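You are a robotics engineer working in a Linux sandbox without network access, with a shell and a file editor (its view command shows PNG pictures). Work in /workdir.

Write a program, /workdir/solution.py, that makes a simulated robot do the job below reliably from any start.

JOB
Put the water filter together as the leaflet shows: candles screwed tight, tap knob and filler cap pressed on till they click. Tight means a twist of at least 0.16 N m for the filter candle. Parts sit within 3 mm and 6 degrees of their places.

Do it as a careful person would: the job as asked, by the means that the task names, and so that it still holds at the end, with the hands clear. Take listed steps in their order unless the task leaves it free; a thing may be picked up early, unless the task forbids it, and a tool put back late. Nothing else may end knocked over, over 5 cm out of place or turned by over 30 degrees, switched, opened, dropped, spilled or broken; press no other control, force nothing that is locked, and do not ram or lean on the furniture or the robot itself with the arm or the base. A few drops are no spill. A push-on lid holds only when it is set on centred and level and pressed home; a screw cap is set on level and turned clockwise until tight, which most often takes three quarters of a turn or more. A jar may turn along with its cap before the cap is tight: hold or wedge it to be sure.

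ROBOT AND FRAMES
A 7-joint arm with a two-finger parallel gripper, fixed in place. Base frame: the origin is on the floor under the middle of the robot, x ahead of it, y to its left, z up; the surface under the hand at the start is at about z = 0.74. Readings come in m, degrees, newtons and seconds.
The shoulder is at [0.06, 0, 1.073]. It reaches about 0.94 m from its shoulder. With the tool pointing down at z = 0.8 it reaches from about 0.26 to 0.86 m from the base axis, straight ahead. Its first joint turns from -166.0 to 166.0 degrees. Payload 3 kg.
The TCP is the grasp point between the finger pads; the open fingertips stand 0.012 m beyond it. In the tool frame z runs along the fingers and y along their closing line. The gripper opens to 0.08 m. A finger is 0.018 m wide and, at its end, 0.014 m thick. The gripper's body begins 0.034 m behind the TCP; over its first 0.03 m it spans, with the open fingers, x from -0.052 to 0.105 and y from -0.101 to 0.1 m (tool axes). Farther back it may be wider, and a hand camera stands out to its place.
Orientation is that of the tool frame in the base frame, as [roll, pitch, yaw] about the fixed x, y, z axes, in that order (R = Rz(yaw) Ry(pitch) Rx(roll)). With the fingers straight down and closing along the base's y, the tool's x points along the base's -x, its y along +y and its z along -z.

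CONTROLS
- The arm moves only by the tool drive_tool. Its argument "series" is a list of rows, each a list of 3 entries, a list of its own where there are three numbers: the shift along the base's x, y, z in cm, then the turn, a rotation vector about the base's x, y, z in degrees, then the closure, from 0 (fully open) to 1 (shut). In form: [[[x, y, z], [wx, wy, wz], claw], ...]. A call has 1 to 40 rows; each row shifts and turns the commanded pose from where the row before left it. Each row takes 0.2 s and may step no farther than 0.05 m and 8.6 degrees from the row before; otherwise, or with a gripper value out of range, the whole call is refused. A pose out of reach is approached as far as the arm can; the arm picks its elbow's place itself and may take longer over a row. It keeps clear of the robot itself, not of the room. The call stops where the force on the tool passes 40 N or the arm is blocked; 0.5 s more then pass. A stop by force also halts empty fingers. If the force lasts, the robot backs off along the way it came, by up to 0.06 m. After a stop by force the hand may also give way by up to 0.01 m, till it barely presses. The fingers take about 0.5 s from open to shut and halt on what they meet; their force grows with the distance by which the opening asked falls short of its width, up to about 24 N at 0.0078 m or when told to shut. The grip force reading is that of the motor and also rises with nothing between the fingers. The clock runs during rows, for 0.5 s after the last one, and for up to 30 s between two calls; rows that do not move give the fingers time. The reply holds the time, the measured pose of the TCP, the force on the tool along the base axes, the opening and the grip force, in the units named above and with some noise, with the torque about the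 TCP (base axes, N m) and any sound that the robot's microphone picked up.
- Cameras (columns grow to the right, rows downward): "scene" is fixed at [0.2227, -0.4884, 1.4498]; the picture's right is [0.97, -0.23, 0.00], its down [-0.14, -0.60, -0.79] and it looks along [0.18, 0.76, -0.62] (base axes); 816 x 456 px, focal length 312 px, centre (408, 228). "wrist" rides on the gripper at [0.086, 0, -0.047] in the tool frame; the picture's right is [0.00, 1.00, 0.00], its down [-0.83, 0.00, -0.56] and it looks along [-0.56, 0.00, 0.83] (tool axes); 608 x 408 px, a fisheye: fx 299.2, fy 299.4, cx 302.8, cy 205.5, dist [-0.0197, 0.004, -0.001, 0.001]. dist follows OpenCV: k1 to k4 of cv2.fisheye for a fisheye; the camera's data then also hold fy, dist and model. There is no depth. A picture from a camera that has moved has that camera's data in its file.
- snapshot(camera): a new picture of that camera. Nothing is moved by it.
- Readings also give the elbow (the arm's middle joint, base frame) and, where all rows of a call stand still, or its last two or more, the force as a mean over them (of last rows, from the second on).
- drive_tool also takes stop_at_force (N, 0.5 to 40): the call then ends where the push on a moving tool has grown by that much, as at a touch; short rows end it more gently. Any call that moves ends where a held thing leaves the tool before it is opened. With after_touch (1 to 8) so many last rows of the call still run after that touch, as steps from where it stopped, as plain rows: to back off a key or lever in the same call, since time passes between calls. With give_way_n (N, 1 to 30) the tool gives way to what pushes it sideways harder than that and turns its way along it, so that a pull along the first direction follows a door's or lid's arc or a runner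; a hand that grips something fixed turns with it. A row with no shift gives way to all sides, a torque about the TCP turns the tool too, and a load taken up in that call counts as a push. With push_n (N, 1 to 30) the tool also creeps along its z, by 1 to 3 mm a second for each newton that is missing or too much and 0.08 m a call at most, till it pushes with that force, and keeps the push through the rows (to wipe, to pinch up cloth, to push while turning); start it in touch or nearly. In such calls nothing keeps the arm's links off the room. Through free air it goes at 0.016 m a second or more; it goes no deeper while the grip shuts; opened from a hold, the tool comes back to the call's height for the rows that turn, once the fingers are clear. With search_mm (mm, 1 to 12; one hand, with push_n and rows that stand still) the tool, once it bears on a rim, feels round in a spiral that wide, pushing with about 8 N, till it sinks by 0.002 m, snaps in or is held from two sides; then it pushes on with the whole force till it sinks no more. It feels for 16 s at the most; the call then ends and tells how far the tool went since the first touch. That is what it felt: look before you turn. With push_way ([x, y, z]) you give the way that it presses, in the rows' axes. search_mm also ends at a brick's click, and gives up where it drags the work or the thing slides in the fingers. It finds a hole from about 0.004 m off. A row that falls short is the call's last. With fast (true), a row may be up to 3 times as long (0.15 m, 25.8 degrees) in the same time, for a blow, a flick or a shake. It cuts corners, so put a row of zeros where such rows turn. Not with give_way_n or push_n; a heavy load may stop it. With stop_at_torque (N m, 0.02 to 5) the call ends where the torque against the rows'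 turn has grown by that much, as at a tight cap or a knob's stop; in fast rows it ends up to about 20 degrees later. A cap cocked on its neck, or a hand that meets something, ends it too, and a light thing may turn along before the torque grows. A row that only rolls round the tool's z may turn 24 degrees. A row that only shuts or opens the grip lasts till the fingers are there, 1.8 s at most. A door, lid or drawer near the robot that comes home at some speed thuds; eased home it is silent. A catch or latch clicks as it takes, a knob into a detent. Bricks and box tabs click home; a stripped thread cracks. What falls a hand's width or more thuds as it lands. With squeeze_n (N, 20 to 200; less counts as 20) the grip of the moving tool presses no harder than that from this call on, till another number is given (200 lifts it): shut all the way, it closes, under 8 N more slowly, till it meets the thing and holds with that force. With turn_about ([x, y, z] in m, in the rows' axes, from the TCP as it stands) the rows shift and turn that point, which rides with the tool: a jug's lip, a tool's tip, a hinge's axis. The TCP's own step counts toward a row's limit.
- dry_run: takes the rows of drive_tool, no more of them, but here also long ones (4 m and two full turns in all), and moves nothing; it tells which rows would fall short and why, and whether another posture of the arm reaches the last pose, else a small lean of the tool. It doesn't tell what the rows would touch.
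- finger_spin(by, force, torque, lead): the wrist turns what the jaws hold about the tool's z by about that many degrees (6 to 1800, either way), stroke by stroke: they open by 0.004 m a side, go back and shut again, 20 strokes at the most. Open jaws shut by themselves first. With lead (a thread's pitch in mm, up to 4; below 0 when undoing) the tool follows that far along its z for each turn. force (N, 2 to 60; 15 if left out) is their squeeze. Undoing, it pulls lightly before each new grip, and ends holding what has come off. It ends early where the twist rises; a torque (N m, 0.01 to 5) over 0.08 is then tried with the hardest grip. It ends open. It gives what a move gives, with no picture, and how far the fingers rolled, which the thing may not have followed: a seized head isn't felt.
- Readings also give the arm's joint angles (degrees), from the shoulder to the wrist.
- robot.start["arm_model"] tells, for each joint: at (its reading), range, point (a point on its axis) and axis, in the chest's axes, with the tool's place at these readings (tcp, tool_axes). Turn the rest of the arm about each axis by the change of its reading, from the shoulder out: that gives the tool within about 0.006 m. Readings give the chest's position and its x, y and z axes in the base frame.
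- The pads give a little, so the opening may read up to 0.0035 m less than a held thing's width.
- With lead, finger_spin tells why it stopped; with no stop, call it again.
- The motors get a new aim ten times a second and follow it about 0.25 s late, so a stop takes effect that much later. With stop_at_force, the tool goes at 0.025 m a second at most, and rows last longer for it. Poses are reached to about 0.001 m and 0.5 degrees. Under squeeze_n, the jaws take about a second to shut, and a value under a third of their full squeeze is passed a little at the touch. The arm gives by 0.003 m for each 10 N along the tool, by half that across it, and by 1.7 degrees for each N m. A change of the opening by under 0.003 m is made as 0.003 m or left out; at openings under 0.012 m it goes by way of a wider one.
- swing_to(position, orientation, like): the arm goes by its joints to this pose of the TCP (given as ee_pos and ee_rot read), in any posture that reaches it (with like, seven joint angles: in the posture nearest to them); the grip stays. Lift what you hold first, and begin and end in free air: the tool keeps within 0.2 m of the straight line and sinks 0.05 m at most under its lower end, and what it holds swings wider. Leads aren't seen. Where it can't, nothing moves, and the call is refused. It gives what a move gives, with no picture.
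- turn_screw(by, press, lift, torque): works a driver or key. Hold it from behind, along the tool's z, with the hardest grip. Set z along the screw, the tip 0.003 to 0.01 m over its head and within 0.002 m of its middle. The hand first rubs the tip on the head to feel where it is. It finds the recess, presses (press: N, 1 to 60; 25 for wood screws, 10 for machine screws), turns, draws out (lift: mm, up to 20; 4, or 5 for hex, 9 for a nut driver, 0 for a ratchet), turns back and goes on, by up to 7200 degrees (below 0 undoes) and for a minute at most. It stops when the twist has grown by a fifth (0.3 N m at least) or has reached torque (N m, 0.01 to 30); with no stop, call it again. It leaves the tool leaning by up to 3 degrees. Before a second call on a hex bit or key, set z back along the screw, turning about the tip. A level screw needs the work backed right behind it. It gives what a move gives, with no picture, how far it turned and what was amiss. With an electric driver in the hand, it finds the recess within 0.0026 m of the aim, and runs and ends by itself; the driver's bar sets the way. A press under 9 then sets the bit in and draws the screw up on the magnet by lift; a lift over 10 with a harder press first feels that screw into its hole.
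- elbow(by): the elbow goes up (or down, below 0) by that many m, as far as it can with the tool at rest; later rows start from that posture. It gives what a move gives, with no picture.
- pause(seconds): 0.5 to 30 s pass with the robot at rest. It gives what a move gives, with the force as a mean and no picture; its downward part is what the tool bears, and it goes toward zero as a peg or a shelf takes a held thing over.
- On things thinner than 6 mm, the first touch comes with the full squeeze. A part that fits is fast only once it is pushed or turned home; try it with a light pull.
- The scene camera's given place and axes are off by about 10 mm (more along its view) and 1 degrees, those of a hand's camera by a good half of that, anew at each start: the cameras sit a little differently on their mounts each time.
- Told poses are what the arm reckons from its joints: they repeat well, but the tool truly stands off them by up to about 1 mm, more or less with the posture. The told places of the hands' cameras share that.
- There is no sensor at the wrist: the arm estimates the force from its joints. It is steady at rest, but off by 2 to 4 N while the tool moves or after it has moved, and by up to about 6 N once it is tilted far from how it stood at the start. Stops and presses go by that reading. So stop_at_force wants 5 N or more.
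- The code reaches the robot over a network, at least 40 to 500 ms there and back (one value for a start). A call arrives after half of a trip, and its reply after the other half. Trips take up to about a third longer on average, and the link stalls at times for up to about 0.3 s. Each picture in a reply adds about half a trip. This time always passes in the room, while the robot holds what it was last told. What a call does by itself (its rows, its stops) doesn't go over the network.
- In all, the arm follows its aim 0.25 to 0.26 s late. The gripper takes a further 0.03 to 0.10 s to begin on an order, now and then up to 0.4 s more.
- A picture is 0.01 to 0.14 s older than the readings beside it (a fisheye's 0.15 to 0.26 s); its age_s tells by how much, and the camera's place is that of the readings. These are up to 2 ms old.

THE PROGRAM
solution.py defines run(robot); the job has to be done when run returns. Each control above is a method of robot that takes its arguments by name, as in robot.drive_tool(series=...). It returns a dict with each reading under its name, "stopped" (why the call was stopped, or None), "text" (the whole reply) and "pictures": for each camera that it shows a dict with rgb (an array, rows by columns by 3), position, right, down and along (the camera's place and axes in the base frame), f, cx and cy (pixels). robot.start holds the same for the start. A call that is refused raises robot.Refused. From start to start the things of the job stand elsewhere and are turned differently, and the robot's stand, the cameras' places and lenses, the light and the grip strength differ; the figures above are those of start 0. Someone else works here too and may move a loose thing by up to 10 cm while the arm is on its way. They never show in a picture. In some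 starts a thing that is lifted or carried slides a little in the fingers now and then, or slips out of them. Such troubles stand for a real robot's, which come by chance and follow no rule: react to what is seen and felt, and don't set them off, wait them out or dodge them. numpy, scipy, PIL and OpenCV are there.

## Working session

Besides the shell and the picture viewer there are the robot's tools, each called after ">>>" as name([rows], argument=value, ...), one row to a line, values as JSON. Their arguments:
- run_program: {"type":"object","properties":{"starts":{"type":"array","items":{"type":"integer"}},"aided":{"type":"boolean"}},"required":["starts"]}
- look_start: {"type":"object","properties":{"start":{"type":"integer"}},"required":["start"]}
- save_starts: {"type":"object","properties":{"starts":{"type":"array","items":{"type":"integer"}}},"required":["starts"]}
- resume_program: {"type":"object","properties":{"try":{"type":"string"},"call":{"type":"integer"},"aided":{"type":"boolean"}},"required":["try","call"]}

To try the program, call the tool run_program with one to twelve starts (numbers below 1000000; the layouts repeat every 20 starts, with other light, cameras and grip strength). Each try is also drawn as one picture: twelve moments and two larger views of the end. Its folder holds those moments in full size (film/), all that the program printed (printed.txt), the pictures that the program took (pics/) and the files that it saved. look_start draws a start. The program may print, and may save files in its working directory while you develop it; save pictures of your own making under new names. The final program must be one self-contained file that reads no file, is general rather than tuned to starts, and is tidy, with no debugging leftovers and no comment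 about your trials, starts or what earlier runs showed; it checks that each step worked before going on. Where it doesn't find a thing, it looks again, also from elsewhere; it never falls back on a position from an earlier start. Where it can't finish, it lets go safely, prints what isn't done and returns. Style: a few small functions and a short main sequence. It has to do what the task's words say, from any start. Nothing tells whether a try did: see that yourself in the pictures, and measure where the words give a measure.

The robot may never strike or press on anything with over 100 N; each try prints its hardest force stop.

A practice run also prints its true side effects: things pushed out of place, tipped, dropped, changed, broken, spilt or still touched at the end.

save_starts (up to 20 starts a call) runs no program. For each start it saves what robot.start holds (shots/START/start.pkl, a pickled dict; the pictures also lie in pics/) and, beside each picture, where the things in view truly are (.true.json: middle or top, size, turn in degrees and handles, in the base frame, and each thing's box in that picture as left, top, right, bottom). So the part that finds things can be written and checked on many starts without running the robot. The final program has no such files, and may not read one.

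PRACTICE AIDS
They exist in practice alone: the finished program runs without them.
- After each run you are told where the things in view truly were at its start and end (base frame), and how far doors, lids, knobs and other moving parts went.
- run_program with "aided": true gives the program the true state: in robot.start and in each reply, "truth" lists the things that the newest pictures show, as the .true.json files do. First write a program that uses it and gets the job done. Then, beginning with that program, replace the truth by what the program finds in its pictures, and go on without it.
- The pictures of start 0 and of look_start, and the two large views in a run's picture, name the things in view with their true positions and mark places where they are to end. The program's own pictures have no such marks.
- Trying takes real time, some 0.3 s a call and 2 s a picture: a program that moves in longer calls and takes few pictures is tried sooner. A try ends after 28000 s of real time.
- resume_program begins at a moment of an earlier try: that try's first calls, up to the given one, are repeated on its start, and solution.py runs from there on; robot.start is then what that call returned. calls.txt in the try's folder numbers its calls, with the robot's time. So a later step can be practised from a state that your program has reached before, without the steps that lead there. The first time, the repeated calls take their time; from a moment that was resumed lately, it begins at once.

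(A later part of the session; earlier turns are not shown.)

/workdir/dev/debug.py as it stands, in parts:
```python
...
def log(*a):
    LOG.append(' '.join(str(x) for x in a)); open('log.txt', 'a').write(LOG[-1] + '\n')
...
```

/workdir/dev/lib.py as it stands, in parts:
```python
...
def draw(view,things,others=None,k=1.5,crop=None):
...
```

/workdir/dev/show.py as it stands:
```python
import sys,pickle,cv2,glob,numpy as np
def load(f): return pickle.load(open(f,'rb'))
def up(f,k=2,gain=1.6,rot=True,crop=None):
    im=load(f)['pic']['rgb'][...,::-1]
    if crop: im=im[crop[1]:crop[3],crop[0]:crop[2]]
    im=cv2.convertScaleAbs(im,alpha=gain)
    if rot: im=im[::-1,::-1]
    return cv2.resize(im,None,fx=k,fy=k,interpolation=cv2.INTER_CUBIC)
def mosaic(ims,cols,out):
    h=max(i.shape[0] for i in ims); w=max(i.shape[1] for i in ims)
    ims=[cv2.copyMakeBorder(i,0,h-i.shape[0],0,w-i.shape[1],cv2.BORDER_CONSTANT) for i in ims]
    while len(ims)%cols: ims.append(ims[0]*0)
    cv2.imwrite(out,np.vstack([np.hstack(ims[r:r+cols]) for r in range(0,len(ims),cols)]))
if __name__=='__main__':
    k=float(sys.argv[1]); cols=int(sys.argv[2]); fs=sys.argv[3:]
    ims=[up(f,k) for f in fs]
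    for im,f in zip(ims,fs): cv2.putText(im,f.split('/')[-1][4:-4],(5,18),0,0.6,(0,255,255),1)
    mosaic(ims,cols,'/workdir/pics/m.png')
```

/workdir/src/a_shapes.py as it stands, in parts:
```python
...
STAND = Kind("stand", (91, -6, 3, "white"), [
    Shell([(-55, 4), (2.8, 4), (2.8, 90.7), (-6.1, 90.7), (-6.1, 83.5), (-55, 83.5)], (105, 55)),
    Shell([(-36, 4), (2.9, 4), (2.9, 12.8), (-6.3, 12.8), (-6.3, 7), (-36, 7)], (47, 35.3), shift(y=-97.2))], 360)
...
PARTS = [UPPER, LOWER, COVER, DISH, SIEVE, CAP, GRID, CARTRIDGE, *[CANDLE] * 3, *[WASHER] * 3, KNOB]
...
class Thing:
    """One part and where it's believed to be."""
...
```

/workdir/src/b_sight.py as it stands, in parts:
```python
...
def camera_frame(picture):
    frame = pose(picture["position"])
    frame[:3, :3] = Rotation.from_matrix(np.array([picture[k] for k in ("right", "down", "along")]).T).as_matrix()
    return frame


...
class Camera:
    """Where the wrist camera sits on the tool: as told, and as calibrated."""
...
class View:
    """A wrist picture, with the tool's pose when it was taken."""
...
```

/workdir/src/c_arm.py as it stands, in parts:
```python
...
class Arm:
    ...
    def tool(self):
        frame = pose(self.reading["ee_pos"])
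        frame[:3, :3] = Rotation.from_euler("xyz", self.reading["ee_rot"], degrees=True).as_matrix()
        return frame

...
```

```bash
cd /workdir; cat > lg.sh <<'E'
#!/bin/bash
# lg.sh run width from to
f=$(ls -d /workdir/runs/$1* | head -1)
awk -v a=${3:-0} -v b=${4:-9999} '/^#[0-9]+/{n=substr($1,2)+0} n>=a&&n<=b' $f/log.txt | grep -v "snapshot$\|\. others" | sed "s/ T \[[^]]*\]//; s/drive_tool//; s/'stop_at_force'/saf/; s/ q \[[^]]*\]//; s/ rows [0-9]*//; s/  */ /g; s/\[ /[/g; s/ \]/]/g; s/stopped in row//; s/out of reach, approached as far as the arm can/OOR/" | cut -c1-${2:-250}
E
./lg.sh 020_start22 170 0 60
```

```text
#1 {} t2 p [0.4049, 0.2394, 1.1024] F [1.2, -0.8, -0.8] o79.9 
#3 {} t5 p [0.405, 0.2394, 1.1027] F [0.6, 0.2, -0.7] o79.9 
#5 {} t8 p [0.4058, 0.2391, 1.1032] F [-0.5, 0.6, -0.2] o79.9 
 . stand stand m0.56 S [510.8 576. 740.] up [0. 0.] yaw -45.8 H [-282.7 -41.8 418.1] 
#7 {} t13 p [0.335, 0.6982, 1.0097] F [-0.3, -0.3, -1.2] o79.9 
#9 {} t18 p [0.3769, 0.6261, 0.9895] F [-0.2, -0.1, -1.9] o79.9 
#11 {} t23 p [0.3883, 0.4563, 1.0284] F [-1.0, 0.8, -1.3] o79.9 
#13 {} t27 p [0.5283, 0.3977, 0.9988] F [-0.9, -0.2, 0.3] o79.9 
#15 {} t31 p [0.577, 0.3197, 0.989] F [1.0, 1.0, -1.2] o79.9 
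#17 {} t36 p [0.5703, 0.3265, 0.9699] F [-1.1, 0.0, -0.2] o79.9 
 . calibrated [0.88 0.84 0.84 0.87 0.82 0.82] stand m0.85 S [515.2 572.9 738.7] up [0. 0.] yaw -45.0 H [201.9 197.9 193.1] err [-0.3 0.5 1.] tilt 0
 . found upper tank tank m0.72 S [-277.4 101.6 0.] up [0. -0.] yaw 26.0 H [425.8 384.5 145.2] err [-0.3 1.8 -1.3] tilt 0
 . found lower tank tank m0.72 S [-313.3 -95. 0.] up [0. 0.] yaw -1.4 H [521.9 210.4 125.1] err [-0.2 0.5 -1.3] tilt 0
 . found cover cover m0.82 S [246.6 46.3 0.] up [-0. -0.] yaw -8.6 H [-40.9 161.2 244.8] err [0.4 0.4 -1.2] tilt 0
 . found drip dish dish m0.75 S [-87.3 -197. -0.] up [0. 0.] yaw 32.7 H [345.6 40.3 162.9] err [-0.8 0.3 -1.3] tilt 0
 . found filler sieve sieve m0.81 S [189.2 -219.2 -0.] up [-0. -0.] yaw -0.0 H [97.1 -71. 215.9] err [0.1 0.1 -0.8] tilt 0
 . found filler cap cap m0.84 S [284.6 -197.1 -0.] up [0. 0.] yaw -0.0 H [1.8 -81.3 236.1] err [0.2 0.3 -0.7] tilt 0
 . found drip grid grid m0.83 S [80.6 -211.6 0.] up [0. 0.] yaw -0.1 H [195. -28.4 195.] err [-0.4 0.2 -0.8] tilt 0
 . found mineral cartridge cartridge m0.73 S [-150. -87.9 -0.] up [-0. 0.] yaw 0.0 H [368.6 163.8 157.7] err [-0.1 0.8 -0.8] tilt 0
 . found filter candle candle m0.74 S [363.6 -58.3 0.] up [0. 0.] yaw 0.0 H [-115.6 24.1 260.9] err [0.2 0.7 -1.3] tilt 0
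 . found filter candle candle m0.71 S [203. -77.8 0.] up [-0. 0.] yaw 0.0 H [39.1 58.1 228.] err [-0.2 0.4 -1.3] tilt 0
 . found filter candle candle m0.73 S [279. -71.6 0.] up [0. 0.] yaw -0.0 H [-33.2 39.1 243.4] err [-0.1 1. -1.3] tilt 0
 . found sealing washer washer m0.92 S [354. -113.8 0.] up [0. 0.] yaw 0.0 H [-89.1 -25.2 255.3] err [0.2 0.2 -1.3] tilt 0
 . found sealing washer washer m0.91 S [248.2 -135. 0.] up [-0. 0.] yaw 0.0 H [15.5 -10.7 233.1] err [0.4 0.9 -1.3] tilt 0
 . found sealing washer washer m0.90 S [146.4 -140. 0.] up [0. 0.] yaw -0.0 H [111.3 17.8 212.7] err [-0.2 0.4 -1.3] tilt 0
 . found tap knob knob m0.80 S [358.1 -236.4 0.] up [-0. -0.] yaw 0.0 H [-53.6 -142.4 248.] err [0.4 0.6 -1.3] tilt 0
mount [-1.29 -4.85 -2.06] [-0.16 -0.49 -0.65] z 0.7396
#19 {} t54 p [0.5703, 0.3265, 0.9699] F [-1.0, 0.3, -0.2] o79.9 
=== checkpoint 0 call 19 cpu 19
#20 {} t60 p [0.3481, 0.4751, 0.8666] F [0.7, -1.6, -0.7] o14.6 
 . confirm rival 0.80 dish m0.80 S [-87.5 -196.6 0.] up [0. 0.] yaw 32.5 H [13.8 37.6 126.8] err [-0.7 0.5 -0.3] tilt 0
#22 {saf: 6} t67 p [0.3505, 0.4752, 0.7611] F [0.3, 0.6, 0.2] o14.6 
#23 {saf: 6} t70 p [0.3499, 0.4755, 0.7598] F [0.1, -0.5, -1.0] o14.6 
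 . confirm rival 0.64 dish m0.64 S [-87.7 -196.4 0.] up [0. 0.] yaw 32.7 H [-7.5 39. 22.4] err [-0.7 0.7 -0.3] tilt 0
#25 {} t72 p [0.35, 0.4755, 0.7599] F [0.1, -0.6, -1.1] o2.0 
#26 {} t74 p [0.3502, 0.4755, 0.7899] F [-2.1, -0.2, -1.4] o2.0 
 . load dish m0.71 S [-86.6 -196.9 30.4] up [-0.7 0.4] yaw 32.4 H [-6.5 38.6 21.9] err [-0.2 -0.3 0.1] tilt 0
#28 {} t78 p [0.4646, 0.4674, 0.8003] F [0.3, -0.4, -1.8] o2.0 
 . load dish m0.66 S [0.1 -99.1 41.2] up [-1. -0.] yaw -1.2 H [-6.4 38.5 21.8] err [-0.9 0.7 0.9] tilt 1
 . base stand m0.70 S [-0.5 -0. 0.] up [-0. -0.] yaw -0.1 H [-93.7 39. 84.2] err [-0.7 0.8 2.] tilt 0
#30 {saf: 6} t82 p [0.4671, 0.4693, 0.7734] F [-1.0, -0.7, -2.1] o2.0 
#31 {saf: 6} t84 p [0.4662, 0.4692, 0.7732] F [1.9, 1.3, -0.3] o2.0 
 . load dish m0.68 S [0.1 -98.5 14.9] up [0. 0.] yaw -0.5 H [-5.7 37.7 21.4] err [-0.4 -1. 0.6] tilt 1
 . base stand m0.63 S [-0.5 0.1 0.] up [-0. -0.] yaw -0.0 H [-98.7 35.7 57.5] err [-0.6 0.8 2.] tilt 0
#33 {saf: 6} t86 p [0.4669, 0.4703, 0.7736] F [0.1, 0.1, -1.2] o2.0 
#34 {saf: 6} t89 p [0.4672, 0.4707, 0.7734] F [0.7, -1.3, -1.8] o2.0 
 . load dish m0.75 S [-0.1 -97.4 15.4] up [-0.4 -0.4] yaw -0.6 H [-5.5 37.6 21.1] err [-0.8 -1. 1.] tilt 1
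 . base stand m0.60 S [-0.5 0.3 0.] up [-0. 0.] yaw 0.1 H [-97.5 34.6 57.3] err [-0.4 0.9 2.] tilt 0
#36 {saf: 6} t90 p [0.468, 0.472, 0.7734] F [0.4, -0.9, -0.9] o2.0 
#37 {saf: 6} t93 p [0.4683, 0.4711, 0.7729] F [0.4, 1.9, -0.1] o2.0 
#38 {saf: 6} t96 p [0.4682, 0.472, 0.7728] F [1.7, -0.2, 1.3] o2.0 
#39 {saf: 6} t98 p [0.4682, 0.4717, 0.773] F [-0.7, 1.1, 1.0] o2.0 
 . load dish m0.70 S [-0.1 -96.9 15.5] up [0.1 0.2] yaw -0.2 H [-5.1 37.3 20.8] err [-0.4 -1.7 1.1] tilt 1
 . base stand m0.63 S [-0.4 0.1 0.] up [-0. 0.] yaw -0.0 H [-96.8 33.2 56.] err [-0.5 0.8 2.] tilt 0
#41 {saf: 5} t100 p [0.4683, 0.4717, 0.7723] F [-0.3, -1.3, -0.5] o2.0  3: FORCE
 . in [0.4 -0.2 7.8] dish m0.00 S [-0. -96.8 14.7] up [-0. 0.2] yaw -0.2 H [-5.2 37.3 20.9] err [-1.3 -1.6 0.4] tilt 2
#42 {} t102 p [0.467, 0.4705, 0.7828] F [-0.2, 0.2, -2.5] o2.0 
 . load dish m0.67 S [-1. -97.1 25.] up [0.5 -0.9] yaw 1.4 H [-6.7 38.1 21.5] err [-0.2 -0.2 0.6] tilt 2
 . base stand m0.67 S [-0.5 -0.1 0.] up [-0. 0.] yaw 0.0 H [-96.2 32.8 65.9] err [-0.7 0.7 2.] tilt 0
#44 {saf: 6} t104 p [0.4665, 0.4692, 0.7734] F [-1.6, -1.0, -1.3] o2.0 
#45 {saf: 6} t107 p [0.4666, 0.4696, 0.7732] F [0.5, 0.5, -0.2] o2.0 
 . load dish m0.69 S [0.2 -98.2 15.2] up [0.5 0.3] yaw -0.3 H [-5.8 37.6 21.1] err [-1. -1.8 0.9] tilt 1
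 . base stand m0.59 S [-0.4 -0.3 0.] up [-0. 0.] yaw -0.0 H [-99.1 36.4 54.6] err [-0.8 0.5 2.] tilt 0
#47 {saf: 6} t109 p [0.466, 0.4708, 0.773] F [0.6, -1.7, -2.3] o2.0 
#48 {saf: 6} t112 p [0.4661, 0.4709, 0.7734] F [-1.3, 0.1, -2.1] o2.0 
#49 {saf: 6} t114 p [0.4669, 0.471, 0.7733] F [0.3, -0.5, -1.7] o2.0 
#50 {saf: 6} t117 p [0.4665, 0.4706, 0.773] F [0.7, 0.7, -0.1] o2.0 
 . load dish m0.68 S [-0.2 -97.8 15.3] up [0.1 -0.5] yaw -0.8 H [-5.6 37.3 20.7] err [-1.2 -1.2 1.] tilt 1
 . base stand m0.65 S [-0.4 -0.3 0.] up [-0. 0.] yaw -0.0 H [-98.3 35.6 54.6] err [-0.8 0.5 2.] tilt 0
#52 {saf: 5} t118 p [0.4668, 0.4706, 0.7711] F [-0.8, -1.8, -0.4] o2.0  3: FORCE
 . in [-0.2 -0.8 6.3] dish m0.00 S [-0.1 -97.9 13.3] up [-0. -0.5] yaw -0.4 H [-5.7 37.3 20.7] err [-1.1 -1.4 1.] tilt 1
#53 {} t120 p [0.4673, 0.4716, 0.7825] F [-1.7, -0.9, -2.3] o2.0 
 . load dish m0.64 S [-1.1 -96.2 24.7] up [0.2 0.2] yaw -0.1 H [-6.5 37.9 21.] err [-0.5 -0.4 0.3] tilt 1
 . base stand m0.63 S [-0.4 0. 0.] up [-0. -0.] yaw 0.0 H [-96.4 34.1 63.] err [-0.6 0.7 2.] tilt 0
#55 {saf: 6} t123 p [0.4682, 0.4699, 0.7727] F [-0.9, -1.4, 1.1] o2.0 
#56 {saf: 6} t125 p [0.4676, 0.4697, 0.7732] F [0.7, 0.2, -0.3] o2.0 
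#57 {saf: 6} t128 p [0.4682, 0.4692, 0.7734] F [-0.2, -0.1, -1.5] o2.0 
#58 {saf: 6} t131 p [0.4678, 0.4693, 0.773] F [-0.1, -1.2, -0.6] o2.0 
 . load dish m0.68 S [1.8 -98.5 15.5] up [-0.2 -0.6] yaw -0.7 H [-5.3 37.1 20.4] err [-1.2 -2.2 1.2] tilt 1
 . base stand m0.61 S [-0.4 -0.3 0.] up [-0. -0.] yaw 0.0 H [-98.6 36.6 54.6] err [-0.8 0.5 2.] tilt 0
#60 {saf: 6} t132 p [0.4683, 0.4713, 0.7724] F [-1.6, -1.4, -1.2] o2.0 | 3: FORCE
```

```bash
cd /workdir/dev; cat > vv.py <<'E'
# vv.py run n1 n2 ... : shows the dev snapshots, with the believed edges if suffixed by 'e'; 'z' zooms on the fingers
from lib import *
KINDS={k.name:k for k in [STAND,*PARTS]}
def load(run,n):
    D=pickle.load(open(glob.glob('/workdir/runs/%s*/v%03d.pkl'%(run,n))[0],'rb')); s=D['state']
    cam=Camera.__new__(Camera); cam.told=s['told']; cam.mount=s['mount']; v=View(cam,D['pic'],dict(opening=D['opening'],ee_pos=D.get('ee_pos',(camera_frame(D['pic'])@inv(cam.told))[:3,3])))
    th=[Thing(KINDS[n],d['frame'] if isinstance(d,dict) else d) for n,d in s.get('built',[])+s.get('loose',[])]
    D['held']=None
    if s.get('held') is not None: D['held']=th[len(s['built'])+s['held']]; D['held'].frame=v.tool@s['d']['hold']
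    return v,th,D
if __name__=='__main__':
    ims=[]
    for a in sys.argv[2:]:
        v,th,D=load(sys.argv[1],int(a.rstrip('ez'))); k=2.0 if 'z' in a else 1.15
        im=draw(v,th if 'e' in a else [],k=k)
        if 'z' in a: im=im[-469:,258:957]
        ims.append(im)
    mosaic(ims,2,'/workdir/pics/m.png')
E
python3 vv.py 020_start22 27e 29e 40z 40ez
```

```text
(no output)
```

View /workdir/pics/m.png

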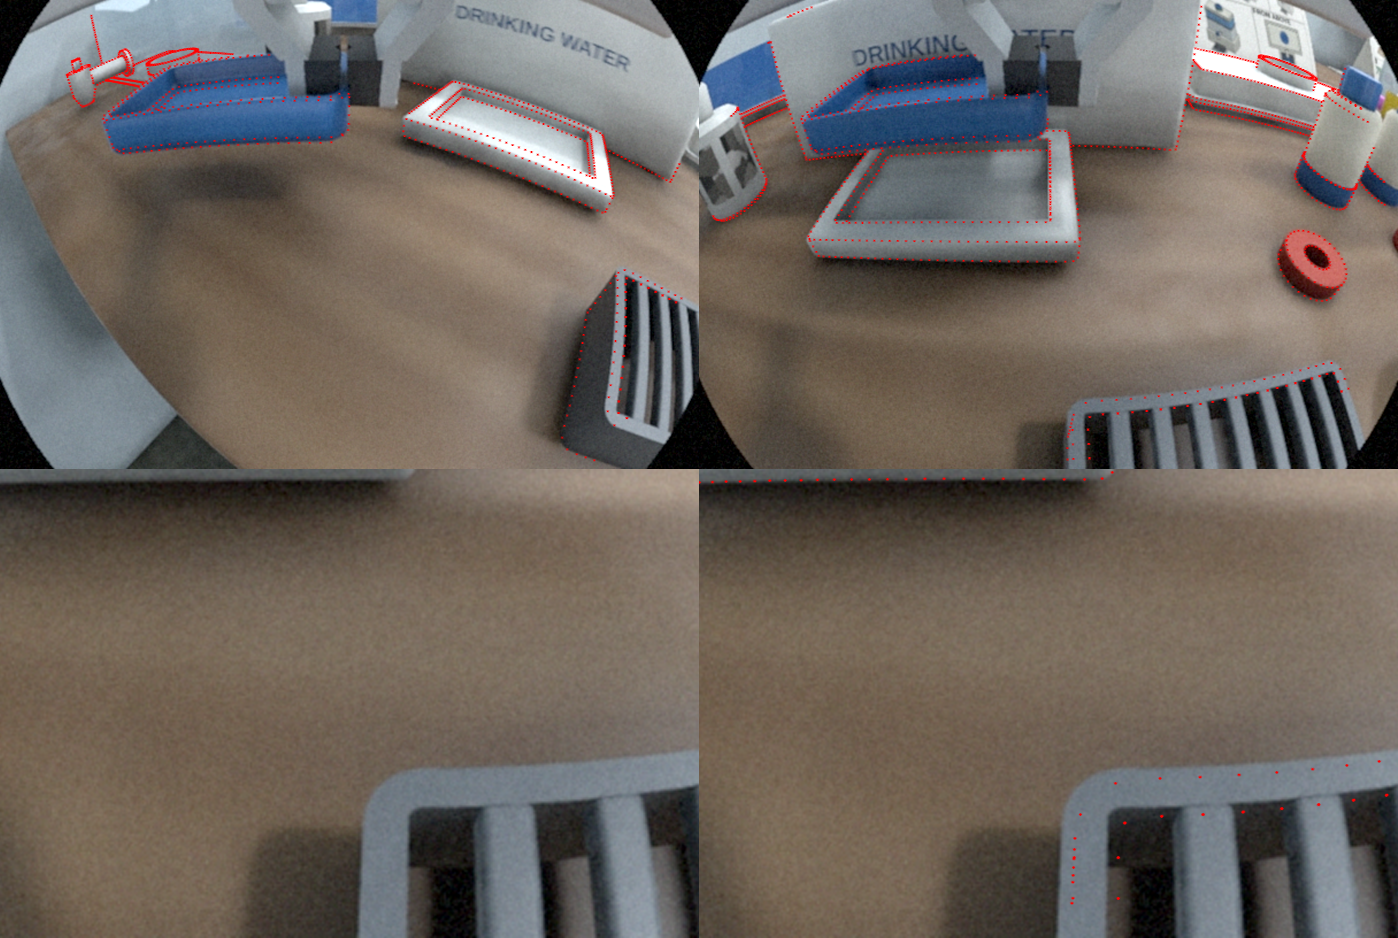

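```bash
cd /workdir/dev; sed -i 's/im=im\[-469:,258:957\]/im=im[:469,150:849]/' vv.py; python3 vv.py 020_start22 24ez 29ez 40z 40ez
```

```text
(no output)
```

View /workdir/pics/m.png

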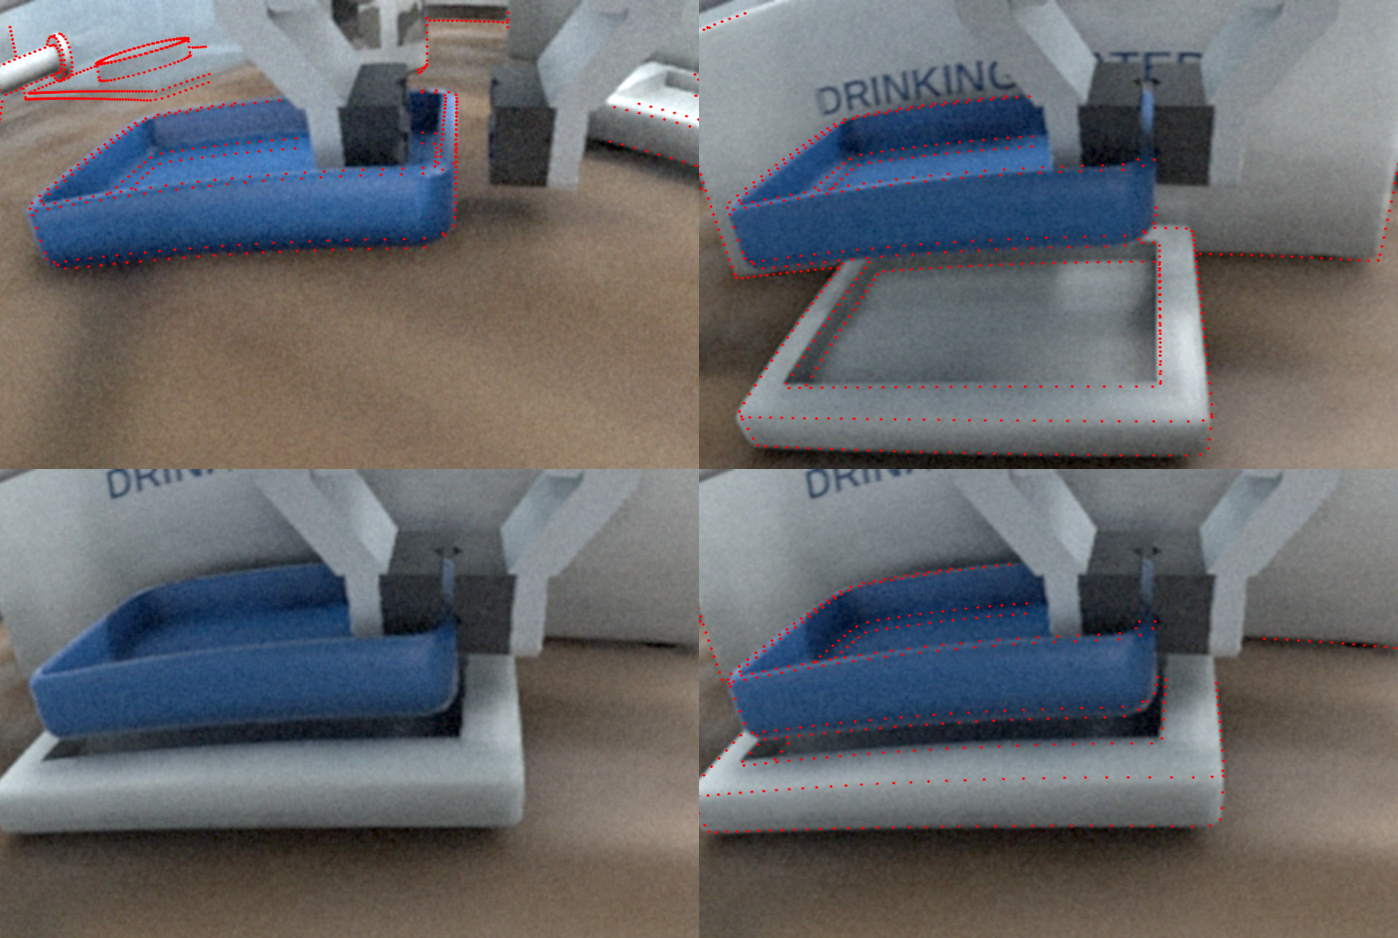

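```bash
cd /workdir; ./lg.sh 020_start21 150 19 400 | grep -v "^#.*{saf: 6}.*[0-9] $" | grep -v "confirm\|base " | head -120
```

```text
#19 {} t54 p [0.5815, 0.3236, 0.9701] F [0.1, 1.4, -0.6] o80.2 
=== checkpoint 0 call 19 cpu 19
#20 {} t58 p [0.3436, 0.4154, 0.8664] F [-0.7, 1.8, -1.5] o14.4 
#25 {} t70 p [0.3423, 0.4151, 0.7587] F [1.1, 2.2, -0.4] o1.9 
#26 {} t71 p [0.3423, 0.4146, 0.7884] F [0.3, 2.4, -1.7] o1.9 
 . load dish m0.75 S [-48.5 -220.3 29.8] up [-0.6 1.] yaw -3.4 H [-6.7 38.4 21.4] err [-1. -0.4 -0.4] tilt 0
#28 {} t76 p [0.4669, 0.4696, 0.7983] F [-0.5, 2.2, -0.6] o1.9 
 . load dish m0.67 S [-0.1 -95.3 40.1] up [-0.6 -0.] yaw -0.1 H [-6.6 38.4 21.4] err [-0.5 -0.3 -1.] tilt 1
 . load dish m0.72 S [0.1 -96.8 15.3] up [-0.2 -0.5] yaw -0.8 H [-6.4 38. 21.5] err [-0.4 -0.6 -0.8] tilt 1
#33 {saf: 5} t83 p [0.4656, 0.4688, 0.7674] F [-1.8, 2.2, -0.3] o1.9  5: FORCE
 . in [-0.4 -0.5 2.7] dish m0.00 S [-0.5 -97.4 9.8] up [0.2 -0.] yaw -0.5 H [-6.4 38. 21.4] err [-1.1 -0.6 -1.4] tilt 1
#34 {} t84 p [0.4656, 0.4688, 0.7674] F [-1.2, 1.7, -1.2] o14.1 
#35 {} t86 p [0.4656, 0.4688, 0.8163] F [-0.5, 1.4, -2.3] o14.1 
 . seated [0.7 -1. 1.1] 0.5 dish m0.58 S [0.2 -98. 8.1] up [0.4 -0.4] yaw -0.8 H [4.6 36.2 70.8] err [-1.1 -1.5 -0.1] tilt 0
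#37 {} t87 p [0.4657, 0.4687, 0.8176] F [0.0, 2.1, -2.7] o14.1 
=== checkpoint 1 call 37 cpu 20
#38 {} t90 p [0.4359, 0.3754, 0.8659] F [-0.6, 3.1, -1.3] o79.4 
#43 {} t101 p [0.4353, 0.375, 0.7648] F [-0.1, 2.8, -0.4] o79.4 
#44 {} t103 p [0.4353, 0.3748, 0.84] F [0.8, 2.7, -2.8] o79.4 
 . MISHAP grid m0.00 S [79.1 -183.6 0.] up [0. 0.] yaw 13.3 H [8.5 1.1 101.6] err [53.2 -66.8 -0.7] tilt 0
#45 {} t104 p [0.4354, 0.3747, 0.8399] F [0.8, 2.8, -2.8] o79.4 
#46 {} t110 p [0.4239, 0.3938, 0.9304] F [0.3, 1.6, -1.3] o79.4 
#48 {} t114 p [0.4383, 0.3697, 0.9302] F [-1.0, 2.9, 0.0] o79.4 
#50 {} t118 p [0.463, 0.3843, 0.9305] F [-1.3, 3.1, -3.0] o79.4 
 . found drip grid grid m0.82 S [-6.2 -174.8 -0.] up [-0. 0.] yaw 14.4 H [-90.6 -47. 191.7] err [-0.9 -0.2 -0.7] tilt 0
#52 {} t126 p [0.381, 0.4435, 0.8663] F [0.0, 3.4, -1.7] o79.4 
#58 {} t136 p [0.381, 0.4412, 0.7645] F [-1.2, 0.9, -1.5] o71.4 
#59 {} t138 p [0.3806, 0.4411, 0.7942] F [-0.1, 1.4, -2.4] o71.4 
 . load grid m0.75 S [-6.2 -174.8 30.2] up [-0.1 0.3] yaw 14.8 H [-7.8 0.2 27.4] err [-0.9 -0.2 -0.4] tilt 0
#61 {} t142 p [0.4369, 0.4964, 0.8129] F [-0.4, 1.8, -0.2] o71.4 
 . load grid m0.78 S [-2. -95.3 49.] up [0.3 -0.1] yaw -1.0 H [-7.7 0.3 27.3] err [-0.7 -0.1 -0.6] tilt 0
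 . load grid m0.79 S [0.1 -95.7 23.5] up [-0.2 -0.2] yaw 0.5 H [-7.8 0.3 27.4] err [-0.6 0.2 -1.1] tilt 0
#67 {saf: 5} t152 p [0.4376, 0.4943, 0.7752] F [0.5, 1.1, 0.4] o71.4  6: FORCE
 . in [-0.2 0.5 0.8] grid m0.00 S [-0.3 -96.2 11.3] up [0.2 -0.] yaw 0.5 H [-7.8 0.2 27.4] err [-0.2 0.1 -0.4] tilt 0
#68 {} t154 p [0.4376, 0.4943, 0.7752] F [0.6, 1.0, -0.6] o80.2 
#69 {} t156 p [0.4375, 0.4948, 0.8252] F [-0.3, 1.2, -2.5] o80.2 
 . seated [-0.5 0.6 0.9] 0.2 grid m0.80 S [-0.3 -95.9 11.4] up [-0.2 -0.1] yaw 0.4 H [2.8 -0.4 76.2] err [-1. 0.4 -0.3] tilt 0
#71 {} t157 p [0.4375, 0.4947, 0.8251] F [-0.3, 1.2, -2.4] o80.2 
=== checkpoint 2 call 71 cpu 25
#72 {} t161 p [0.1869, 0.6862, 0.8976] F [-0.9, 1.9, -1.2] o26.6 
#76 {} t169 p [0.1867, 0.6866, 0.8223] F [-0.4, 0.8, 3.5] o3.0 
#77 {} t171 p [0.1867, 0.6863, 0.8521] F [-1.7, 0.3, -4.2] o3.0 
 . load tank m0.70 S [-301.2 -106.8 30.1] up [-0.3 0.2] yaw -14.8 H [0.2 -46. 83.2] err [-1.4 -0.4 -1.1] tilt 0
#79 {} t176 p [0.4828, 0.5398, 0.941] F [-1.0, 2.3, -3.2] o3.0 
 . load tank m0.70 S [0.5 0.5 119.1] up [-0.5 0.1] yaw -0.1 H [0.5 -46. 83.1] err [-0.7 0.3 -1.] tilt 0
 . load tank m0.74 S [0.1 -0.9 93.9] up [-0.2 0.1] yaw 0.5 H [0.5 -46.2 83.] err [-0.5 0.1 -1.2] tilt 0
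#86 {saf: 5} t188 p [0.4827, 0.5387, 0.9069] F [-1.0, 0.7, -2.2] o3.0  5: FORCE
 . in [0.2 -0. 1.1] tank m0.00 S [-0.1 0. 85.3] up [0. -0.2] yaw 0.5 H [0.3 -46.3 82.9] err [-1. -0.4 -0.] tilt 0
#87 {} t190 p [0.4827, 0.5387, 0.907] F [-1.5, 0.7, 0.9] o14.8 
#88 {} t192 p [0.4828, 0.5399, 0.9568] F [0.1, 1.3, -1.0] o14.8 
 . seated [-0.3 0.5 0.4] 0.2 tank m0.83 S [-0.2 0.1 84.4] up [-0.1 -0.1] yaw 0.4 H [1.3 -45.4 133.7] err [-0.1 -0.1 -0.8] tilt 0
#90 {} t193 p [0.4828, 0.5399, 0.9567] F [0.0, 1.3, -1.0] o14.8 
=== checkpoint 3 call 90 cpu 27
#91 {} t201 p [0.6481, 0.167, 0.8427] F [-1.4, 1.6, 0.4] o44.8 
#98 {} t212 p [0.6491, 0.1659, 0.7584] F [-0.3, 1.5, 0.2] o25.1 
#99 {} t214 p [0.6491, 0.1658, 0.7887] F [-1.2, 2.4, -2.0] o25.1 
 . load knob m0.60 S [383. -192.4 30.8] up [-0.9 -0.8] yaw -0.1 H [1.6 0.3 19.] err [-0.3 0.1 -1.4] tilt 0
#101 {} t220 p [0.4458, 0.5007, 0.9162] F [-0.4, 0.5, -1.3] o25.1 
 . load knob m0.62 S [1.3 -98.7 158.2] up [-0.5 0.5] yaw 110.6 H [1.7 0.3 19.1] err [-0.8 0.3 -1.] tilt 1
 . load knob m0.68 S [0.7 -96.8 134.] up [-0.1 0.2] yaw 110.3 H [1.9 0.3 19.1] err [0.1 0.1 -1.1] tilt 1
 . load knob m0.64 S [0.4 -96.4 134.] up [-0.6 -0.2] yaw 110.3 H [2. 0.2 19.1] err [-0.9 -0.4 -1.2] tilt 1
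 . load knob m0.62 S [0.7 -97.2 134.1] up [0.1 -0.3] yaw 110.8 H [2.2 0.1 18.9] err [-1.2 -0.4 -1.] tilt 0
#111 {saf: 5} t234 p [0.4467, 0.5027, 0.8817] F [1.4, 2.1, 0.0] o25.1 
 . in [-0.3 -0.3 -0.7] knob m0.00 S [0.4 -97.2 123.8] up [-0.1 0.1] yaw 110.3 H [2.2 0.1 18.9] err [-0.4 -0. -0.3] tilt 1
#112 {} t235 p [0.4468, 0.5027, 0.8818] F [1.4, 2.1, -0.1] o37.2 
#113 {} t237 p [0.4469, 0.5029, 0.9313] F [0.4, 1.9, -1.9] o37.2 
 . seated [0.1 -1.5 2.2] 0.3 knob m0.60 S [0.5 -98.2 124.2] up [-0.1 0.3] yaw 0.6 H [9.7 0.1 67.6] err [-1. -0.8 0.] tilt 0
#115 {} t242 p [0.4817, 0.5369, 0.9096] F [-0.2, 1.5, -0.4] o80.2 
#117 {saf: 16} t246 p [0.4816, 0.5404, 0.892] F [-2.2, 0.9, 2.6] o80.2 heard: snap| 5: FORCE
#118 {} t247 p [0.4808, 0.5382, 0.8916] F [-0.9, 2.3, 0.7] o79.8 
#119 {} t251 p [0.4812, 0.5383, 0.9413] F [-0.3, 1.5, -2.4] o80.2 
#120 {} t251 p [0.4812, 0.5383, 0.9412] F [-0.2, 1.5, -2.4] o80.2 
=== checkpoint 4 call 120 cpu 28
#121 {} t255 p [0.2685, 0.5259, 0.8854] F [-1.8, 2.1, -0.2] o34.6 
#125 {} t262 p [0.2684, 0.5279, 0.812] F [-0.3, 0.6, 0.1] o14.8 
#126 {} t264 p [0.2687, 0.5281, 0.842] F [-0.4, 0.5, -3.4] o14.8 
 . load cartridge m0.85 S [-142.9 -205.4 30.7] up [-0.2 -0.] yaw 0.1 H [-0. 0.1 72.5] err [-0.4 -0.2 -0.] tilt 0
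#128 {} t269 p [0.5146, 0.5707, 0.9348] F [-0.6, 1.3, -2.0] o14.8 
 . load cartridge m0.86 S [0.8 -1.6 123.4] up [-0.2 0.1] yaw -19.0 H [-0.1 0.2 72.5] err [-0.7 -0.6 -0.2] tilt 0
 . load cartridge m0.80 S [0.6 -0.6 99.8] up [-0.4 0.2] yaw -19.5 H [0. 0.2 72.6] err [-1. -0.6 -0.9] tilt 0
#132 {saf: 5} t274 p [0.5156, 0.5723, 0.9] F [-1.8, 2.1, -1.8] o14.8  7: FORCE
 . in [0.3 0.4 0.9] cartridge m0.00 S [0.1 0.4 88.6] up [-0.1 -0.] yaw -19.8 H [-0. 0.1 72.6] err [-0.7 0.2 -1.1] tilt 0
#133 {} t276 p [0.5156, 0.5723, 0.8999] F [-1.8, 2.2, -2.2] o26.6 
#134 {} t278 p [0.5157, 0.5728, 0.95] F [0.8, 1.0, -1.5] o26.6 
 . seated [0.8 0.4 1.1] 0.5 cartridge m0.69 S [0.9 0.3 88.8] up [-0.5 -0.1] yaw 0.4 H [1.1 -0.3 122.4] err [-0.4 -0.3 0.1] tilt 0
#136 {} t279 p [0.5157, 0.5727, 0.9499] F [0.7, 1.0, -1.6] o26.6 
=== checkpoint 5 call 136 cpu 29
#137 {} t283 p [0.301, 0.7986, 0.8756] F [-1.3, 1.7, -0.1] o30.8 
#141 {} t291 p [0.3005, 0.8021, 0.8006] F [0.4, 1.4, -2.7] o3.0 
#142 {} t293 p [0.3004, 0.8024, 0.8309] F [0.6, 2.6, -4.7] o3.0 
 . load tank m0.72 S [-301.8 68.1 41.7] up [-2.7 -11.7] yaw -14.7 H [6.3 -46.4 61.2] err [-1.1 1.2 -0.3] tilt 12
#144 {} t298 p [0.485, 0.5362, 1.0117] F [-0.5, 2.2, -3.5] o3.0 
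 . load tank m0.74 S [3. -0.4 211.5] up [-0.6 0.2] yaw 0.3 H [6.5 -46.2 61.] err [-1.3 -0. -0.7] tilt 1
 . load tank m0.72 S [0. 0. 185.8] up [-0.1 -0.] yaw 0.8 H [6.6 -46.2 60.9] err [-1. 0. -0.4] tilt 0
#150 {saf: 5} t309 p [0.4832, 0.5379, 0.9725] F [-0.6, 0.4, -2.3] o3.0  6: FORCE
 . in [0.1 0.1 0.5] tank m0.00 S [-0.3 -0.1 172.6] up [-0. -0.1] yaw 0.8 H [6.5 -46.4 60.8] err [-0.4 0.1 -0.6] tilt 0
#151 {} t311 p [0.483, 0.5381, 0.9715] F [-0.7, 0.7, 0.3] o14.8 
#152 {} t313 p [0.4835, 0.5378, 1.0216] F [0.2, -0.1, -1.5] o14.8 
 . seated [-0.1 0.5 0.1] 0.3 tank m0.88 S [-0.7 0. 172.2] up [0.1 -0.3] yaw 0.8 H [12. -46.3 110.1] err [-0.5 0.3 -1.] tilt 0
#154 {} t314 p [0.4834, 0.5378, 1.0215] F [0.2, -0.2, -1.5] o14.8 
=== checkpoint 6 call 154 cpu 31
#155 {} t320 p [0.5343, 0.3408, 0.8393] F [-0.5, 1.9, -1.2] o50.9 
#159 {} t327 p [0.5328, 0.3426, 0.7569] F [-0.7, 0.5, -0.5] o30.4 
#160 {} t329 p [0.5321, 0.343, 0.7863] F [-0.7, 1.7, -1.7] o30.4 
 . load washer m0.85 S [173.2 -148.9 30.2] up [-1.5 -0.3] yaw -0.0 H [-1.2 0.1 17.3] err [-0.8 1.3 -2.] tilt 2
#162 {} t334 p [0.4712, 0.6119, 0.9815] F [-0.8, 1.5, -0.3] o30.4 
 . load washer m0.82 S [-60. -0.9 224.9] up [-1. -0.2] yaw -19.2 H [-2.1 0. 17.8] err [-0.1 1.8 -2.3] tilt 0
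#164 {saf: 6} t336 p [0.4717, 0.6115, 0.9693] F [0.4, 0.2, -1.4] o30.4  6: FORCE
 . load washer m0.00 S [-59.7 -0.9 212.6] up [-0.6 -0.2] yaw -19.2 H [-2. 0.2 17.9] err [0.1 2.6 -2.6] tilt 0
 . load washer m0.00 S [-61.7 7.3 210.1] up [-2. 7.8] yaw -18.6 H [-10.4 0.5 20.4] err [4.8 10.2 -5.1] tilt 0
 . MISHAP washer m0.00 S [-61.7 7.3 210.1] up [-2. 7.8] yaw -18.6 H [-10.4 0.5 20.4] err [4.8 10.2 -5.1] tilt 0
#166 {} t338 p [0.4721, 0.6111, 0.9701] F [2.3, 0.4, -1.7] o79.4 
#167 {} t342 p [0.4559, 0.6227, 1.0309] F [0.3, 1.5, -1.8] o80.2 
#169 {} t347 p [0.4745, 0.6019, 1.0307] F [-0.1, 1.4, -0.1] o80.2 
#171 {} t352 p [0.4955, 0.6197, 1.0301] F [-1.1, 1.6, -1.3] o80.2 
#172 elbow {'by': 0.2} t353 p [0.4954, 0.6199, 1.0304] F [-0.9, 1.0, -0.7] o80.2 OOR: row 1
#173 {} t354 p [0.4955, 0.6198, 1.0301] F [-0.9, 1.0, -0.7] o80.2 
 . found sealing washer
#175 {} t360 p [0.373, 0.6578, 1.0294] F [0.1, 2.3, -0.1] o80.2 
#177 {} t365 p [0.4163, 0.5874, 1.0291] F [-0.3, 1.3, -0.9] o80.2 
```

```bash
cd /workdir/dev; python3 vv.py 020_start21 163e 165e 168 170; grep "^#16[2-6]" ../runs/020_start21/log.txt | cut -c1-260; cd ..; ./lg.sh 020_start21 150 38 44; grep "others" runs/020_start21/log.txt | cut -c1-150
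```

```text
#162 drive_tool {} rows 24 t334 p [0.4712, 0.6119, 0.9815] F [-0.8, 1.5, -0.3] T [-0.02, -0.07, -0.03] o30.4 q [47 40 12 74 -7 67  4] 
#163 snapshot
#164 drive_tool {'stop_at_force': 6} rows 10 t336 p [0.4717, 0.6115, 0.9693] F [0.4, 0.2, -1.4] T [0.07, -0.3, -0.06] o30.4 q [48 40 10 74 -5 66  3] stopped in row 6: FORCE
#165 snapshot
#166 drive_tool {} rows 3 t338 p [0.4721, 0.6111, 0.9701] F [2.3, 0.4, -1.7] T [-0.1, -0.15, -0.12] o79.4 q [48 40 10 75 -5 66  2] 
#38 {} t90 p [0.4359, 0.3754, 0.8659] F [-0.6, 3.1, -1.3] o79.4 
 . confirm rival 0.87 grid m0.87 S [80.7 -184.9 0.] up [0. 0.] yaw 12.5 H [16.1 -0.3 126.5] err [-0.7 0.1 -0.7] tilt 0
#40 {saf: 6} t97 p [0.4363, 0.3758, 0.7644] F [-0.7, 2.4, -0.8] o79.4 
#41 {saf: 6} t99 p [0.4353, 0.375, 0.7647] F [-0.1, 2.9, -0.5] o79.4 
 . confirm rival 0.42 grid m0.11 S [79.1 -183.6 0.] up [0. 0.] yaw 13.3 H [-7. 1. 27.9] err [53.2 -66.8 -0.7] tilt 0
#43 {} t101 p [0.4353, 0.375, 0.7648] F [-0.1, 2.8, -0.4] o79.4 
#44 {} t103 p [0.4353, 0.3748, 0.84] F [0.8, 2.7, -2.8] o79.4 
 . MISHAP grid m0.00 S [79.1 -183.6 0.] up [0. 0.] yaw 13.3 H [8.5 1.1 101.6] err [53.2 -66.8 -0.7] tilt 0
   . others sieve 0.86 grid 0.82 cartridge 0.83 washer 0.97
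   . others grid 0.72
   . others stand 0.74 dish 0.71 sieve 0.85 cap 0.80 cartridge 0.79 candle 0.75 washer 0.97 washer 0.94 washer 0.93
   . others dish 0.59 cartridge 0.82 candle 0.72 washer 0.98 washer 0.97
   . others dish 0.73
   . others dish 0.74
   . others tank 0.78
   . others 
   . others washer 0.55
   . others 
   . others 
   . others 
   . others 
   . others 
   . others 
   . others sieve 0.82 cap 0.88 candle 0.71 washer 0.88 washer 0.86
   . others sieve 0.31 washer 0.79
```

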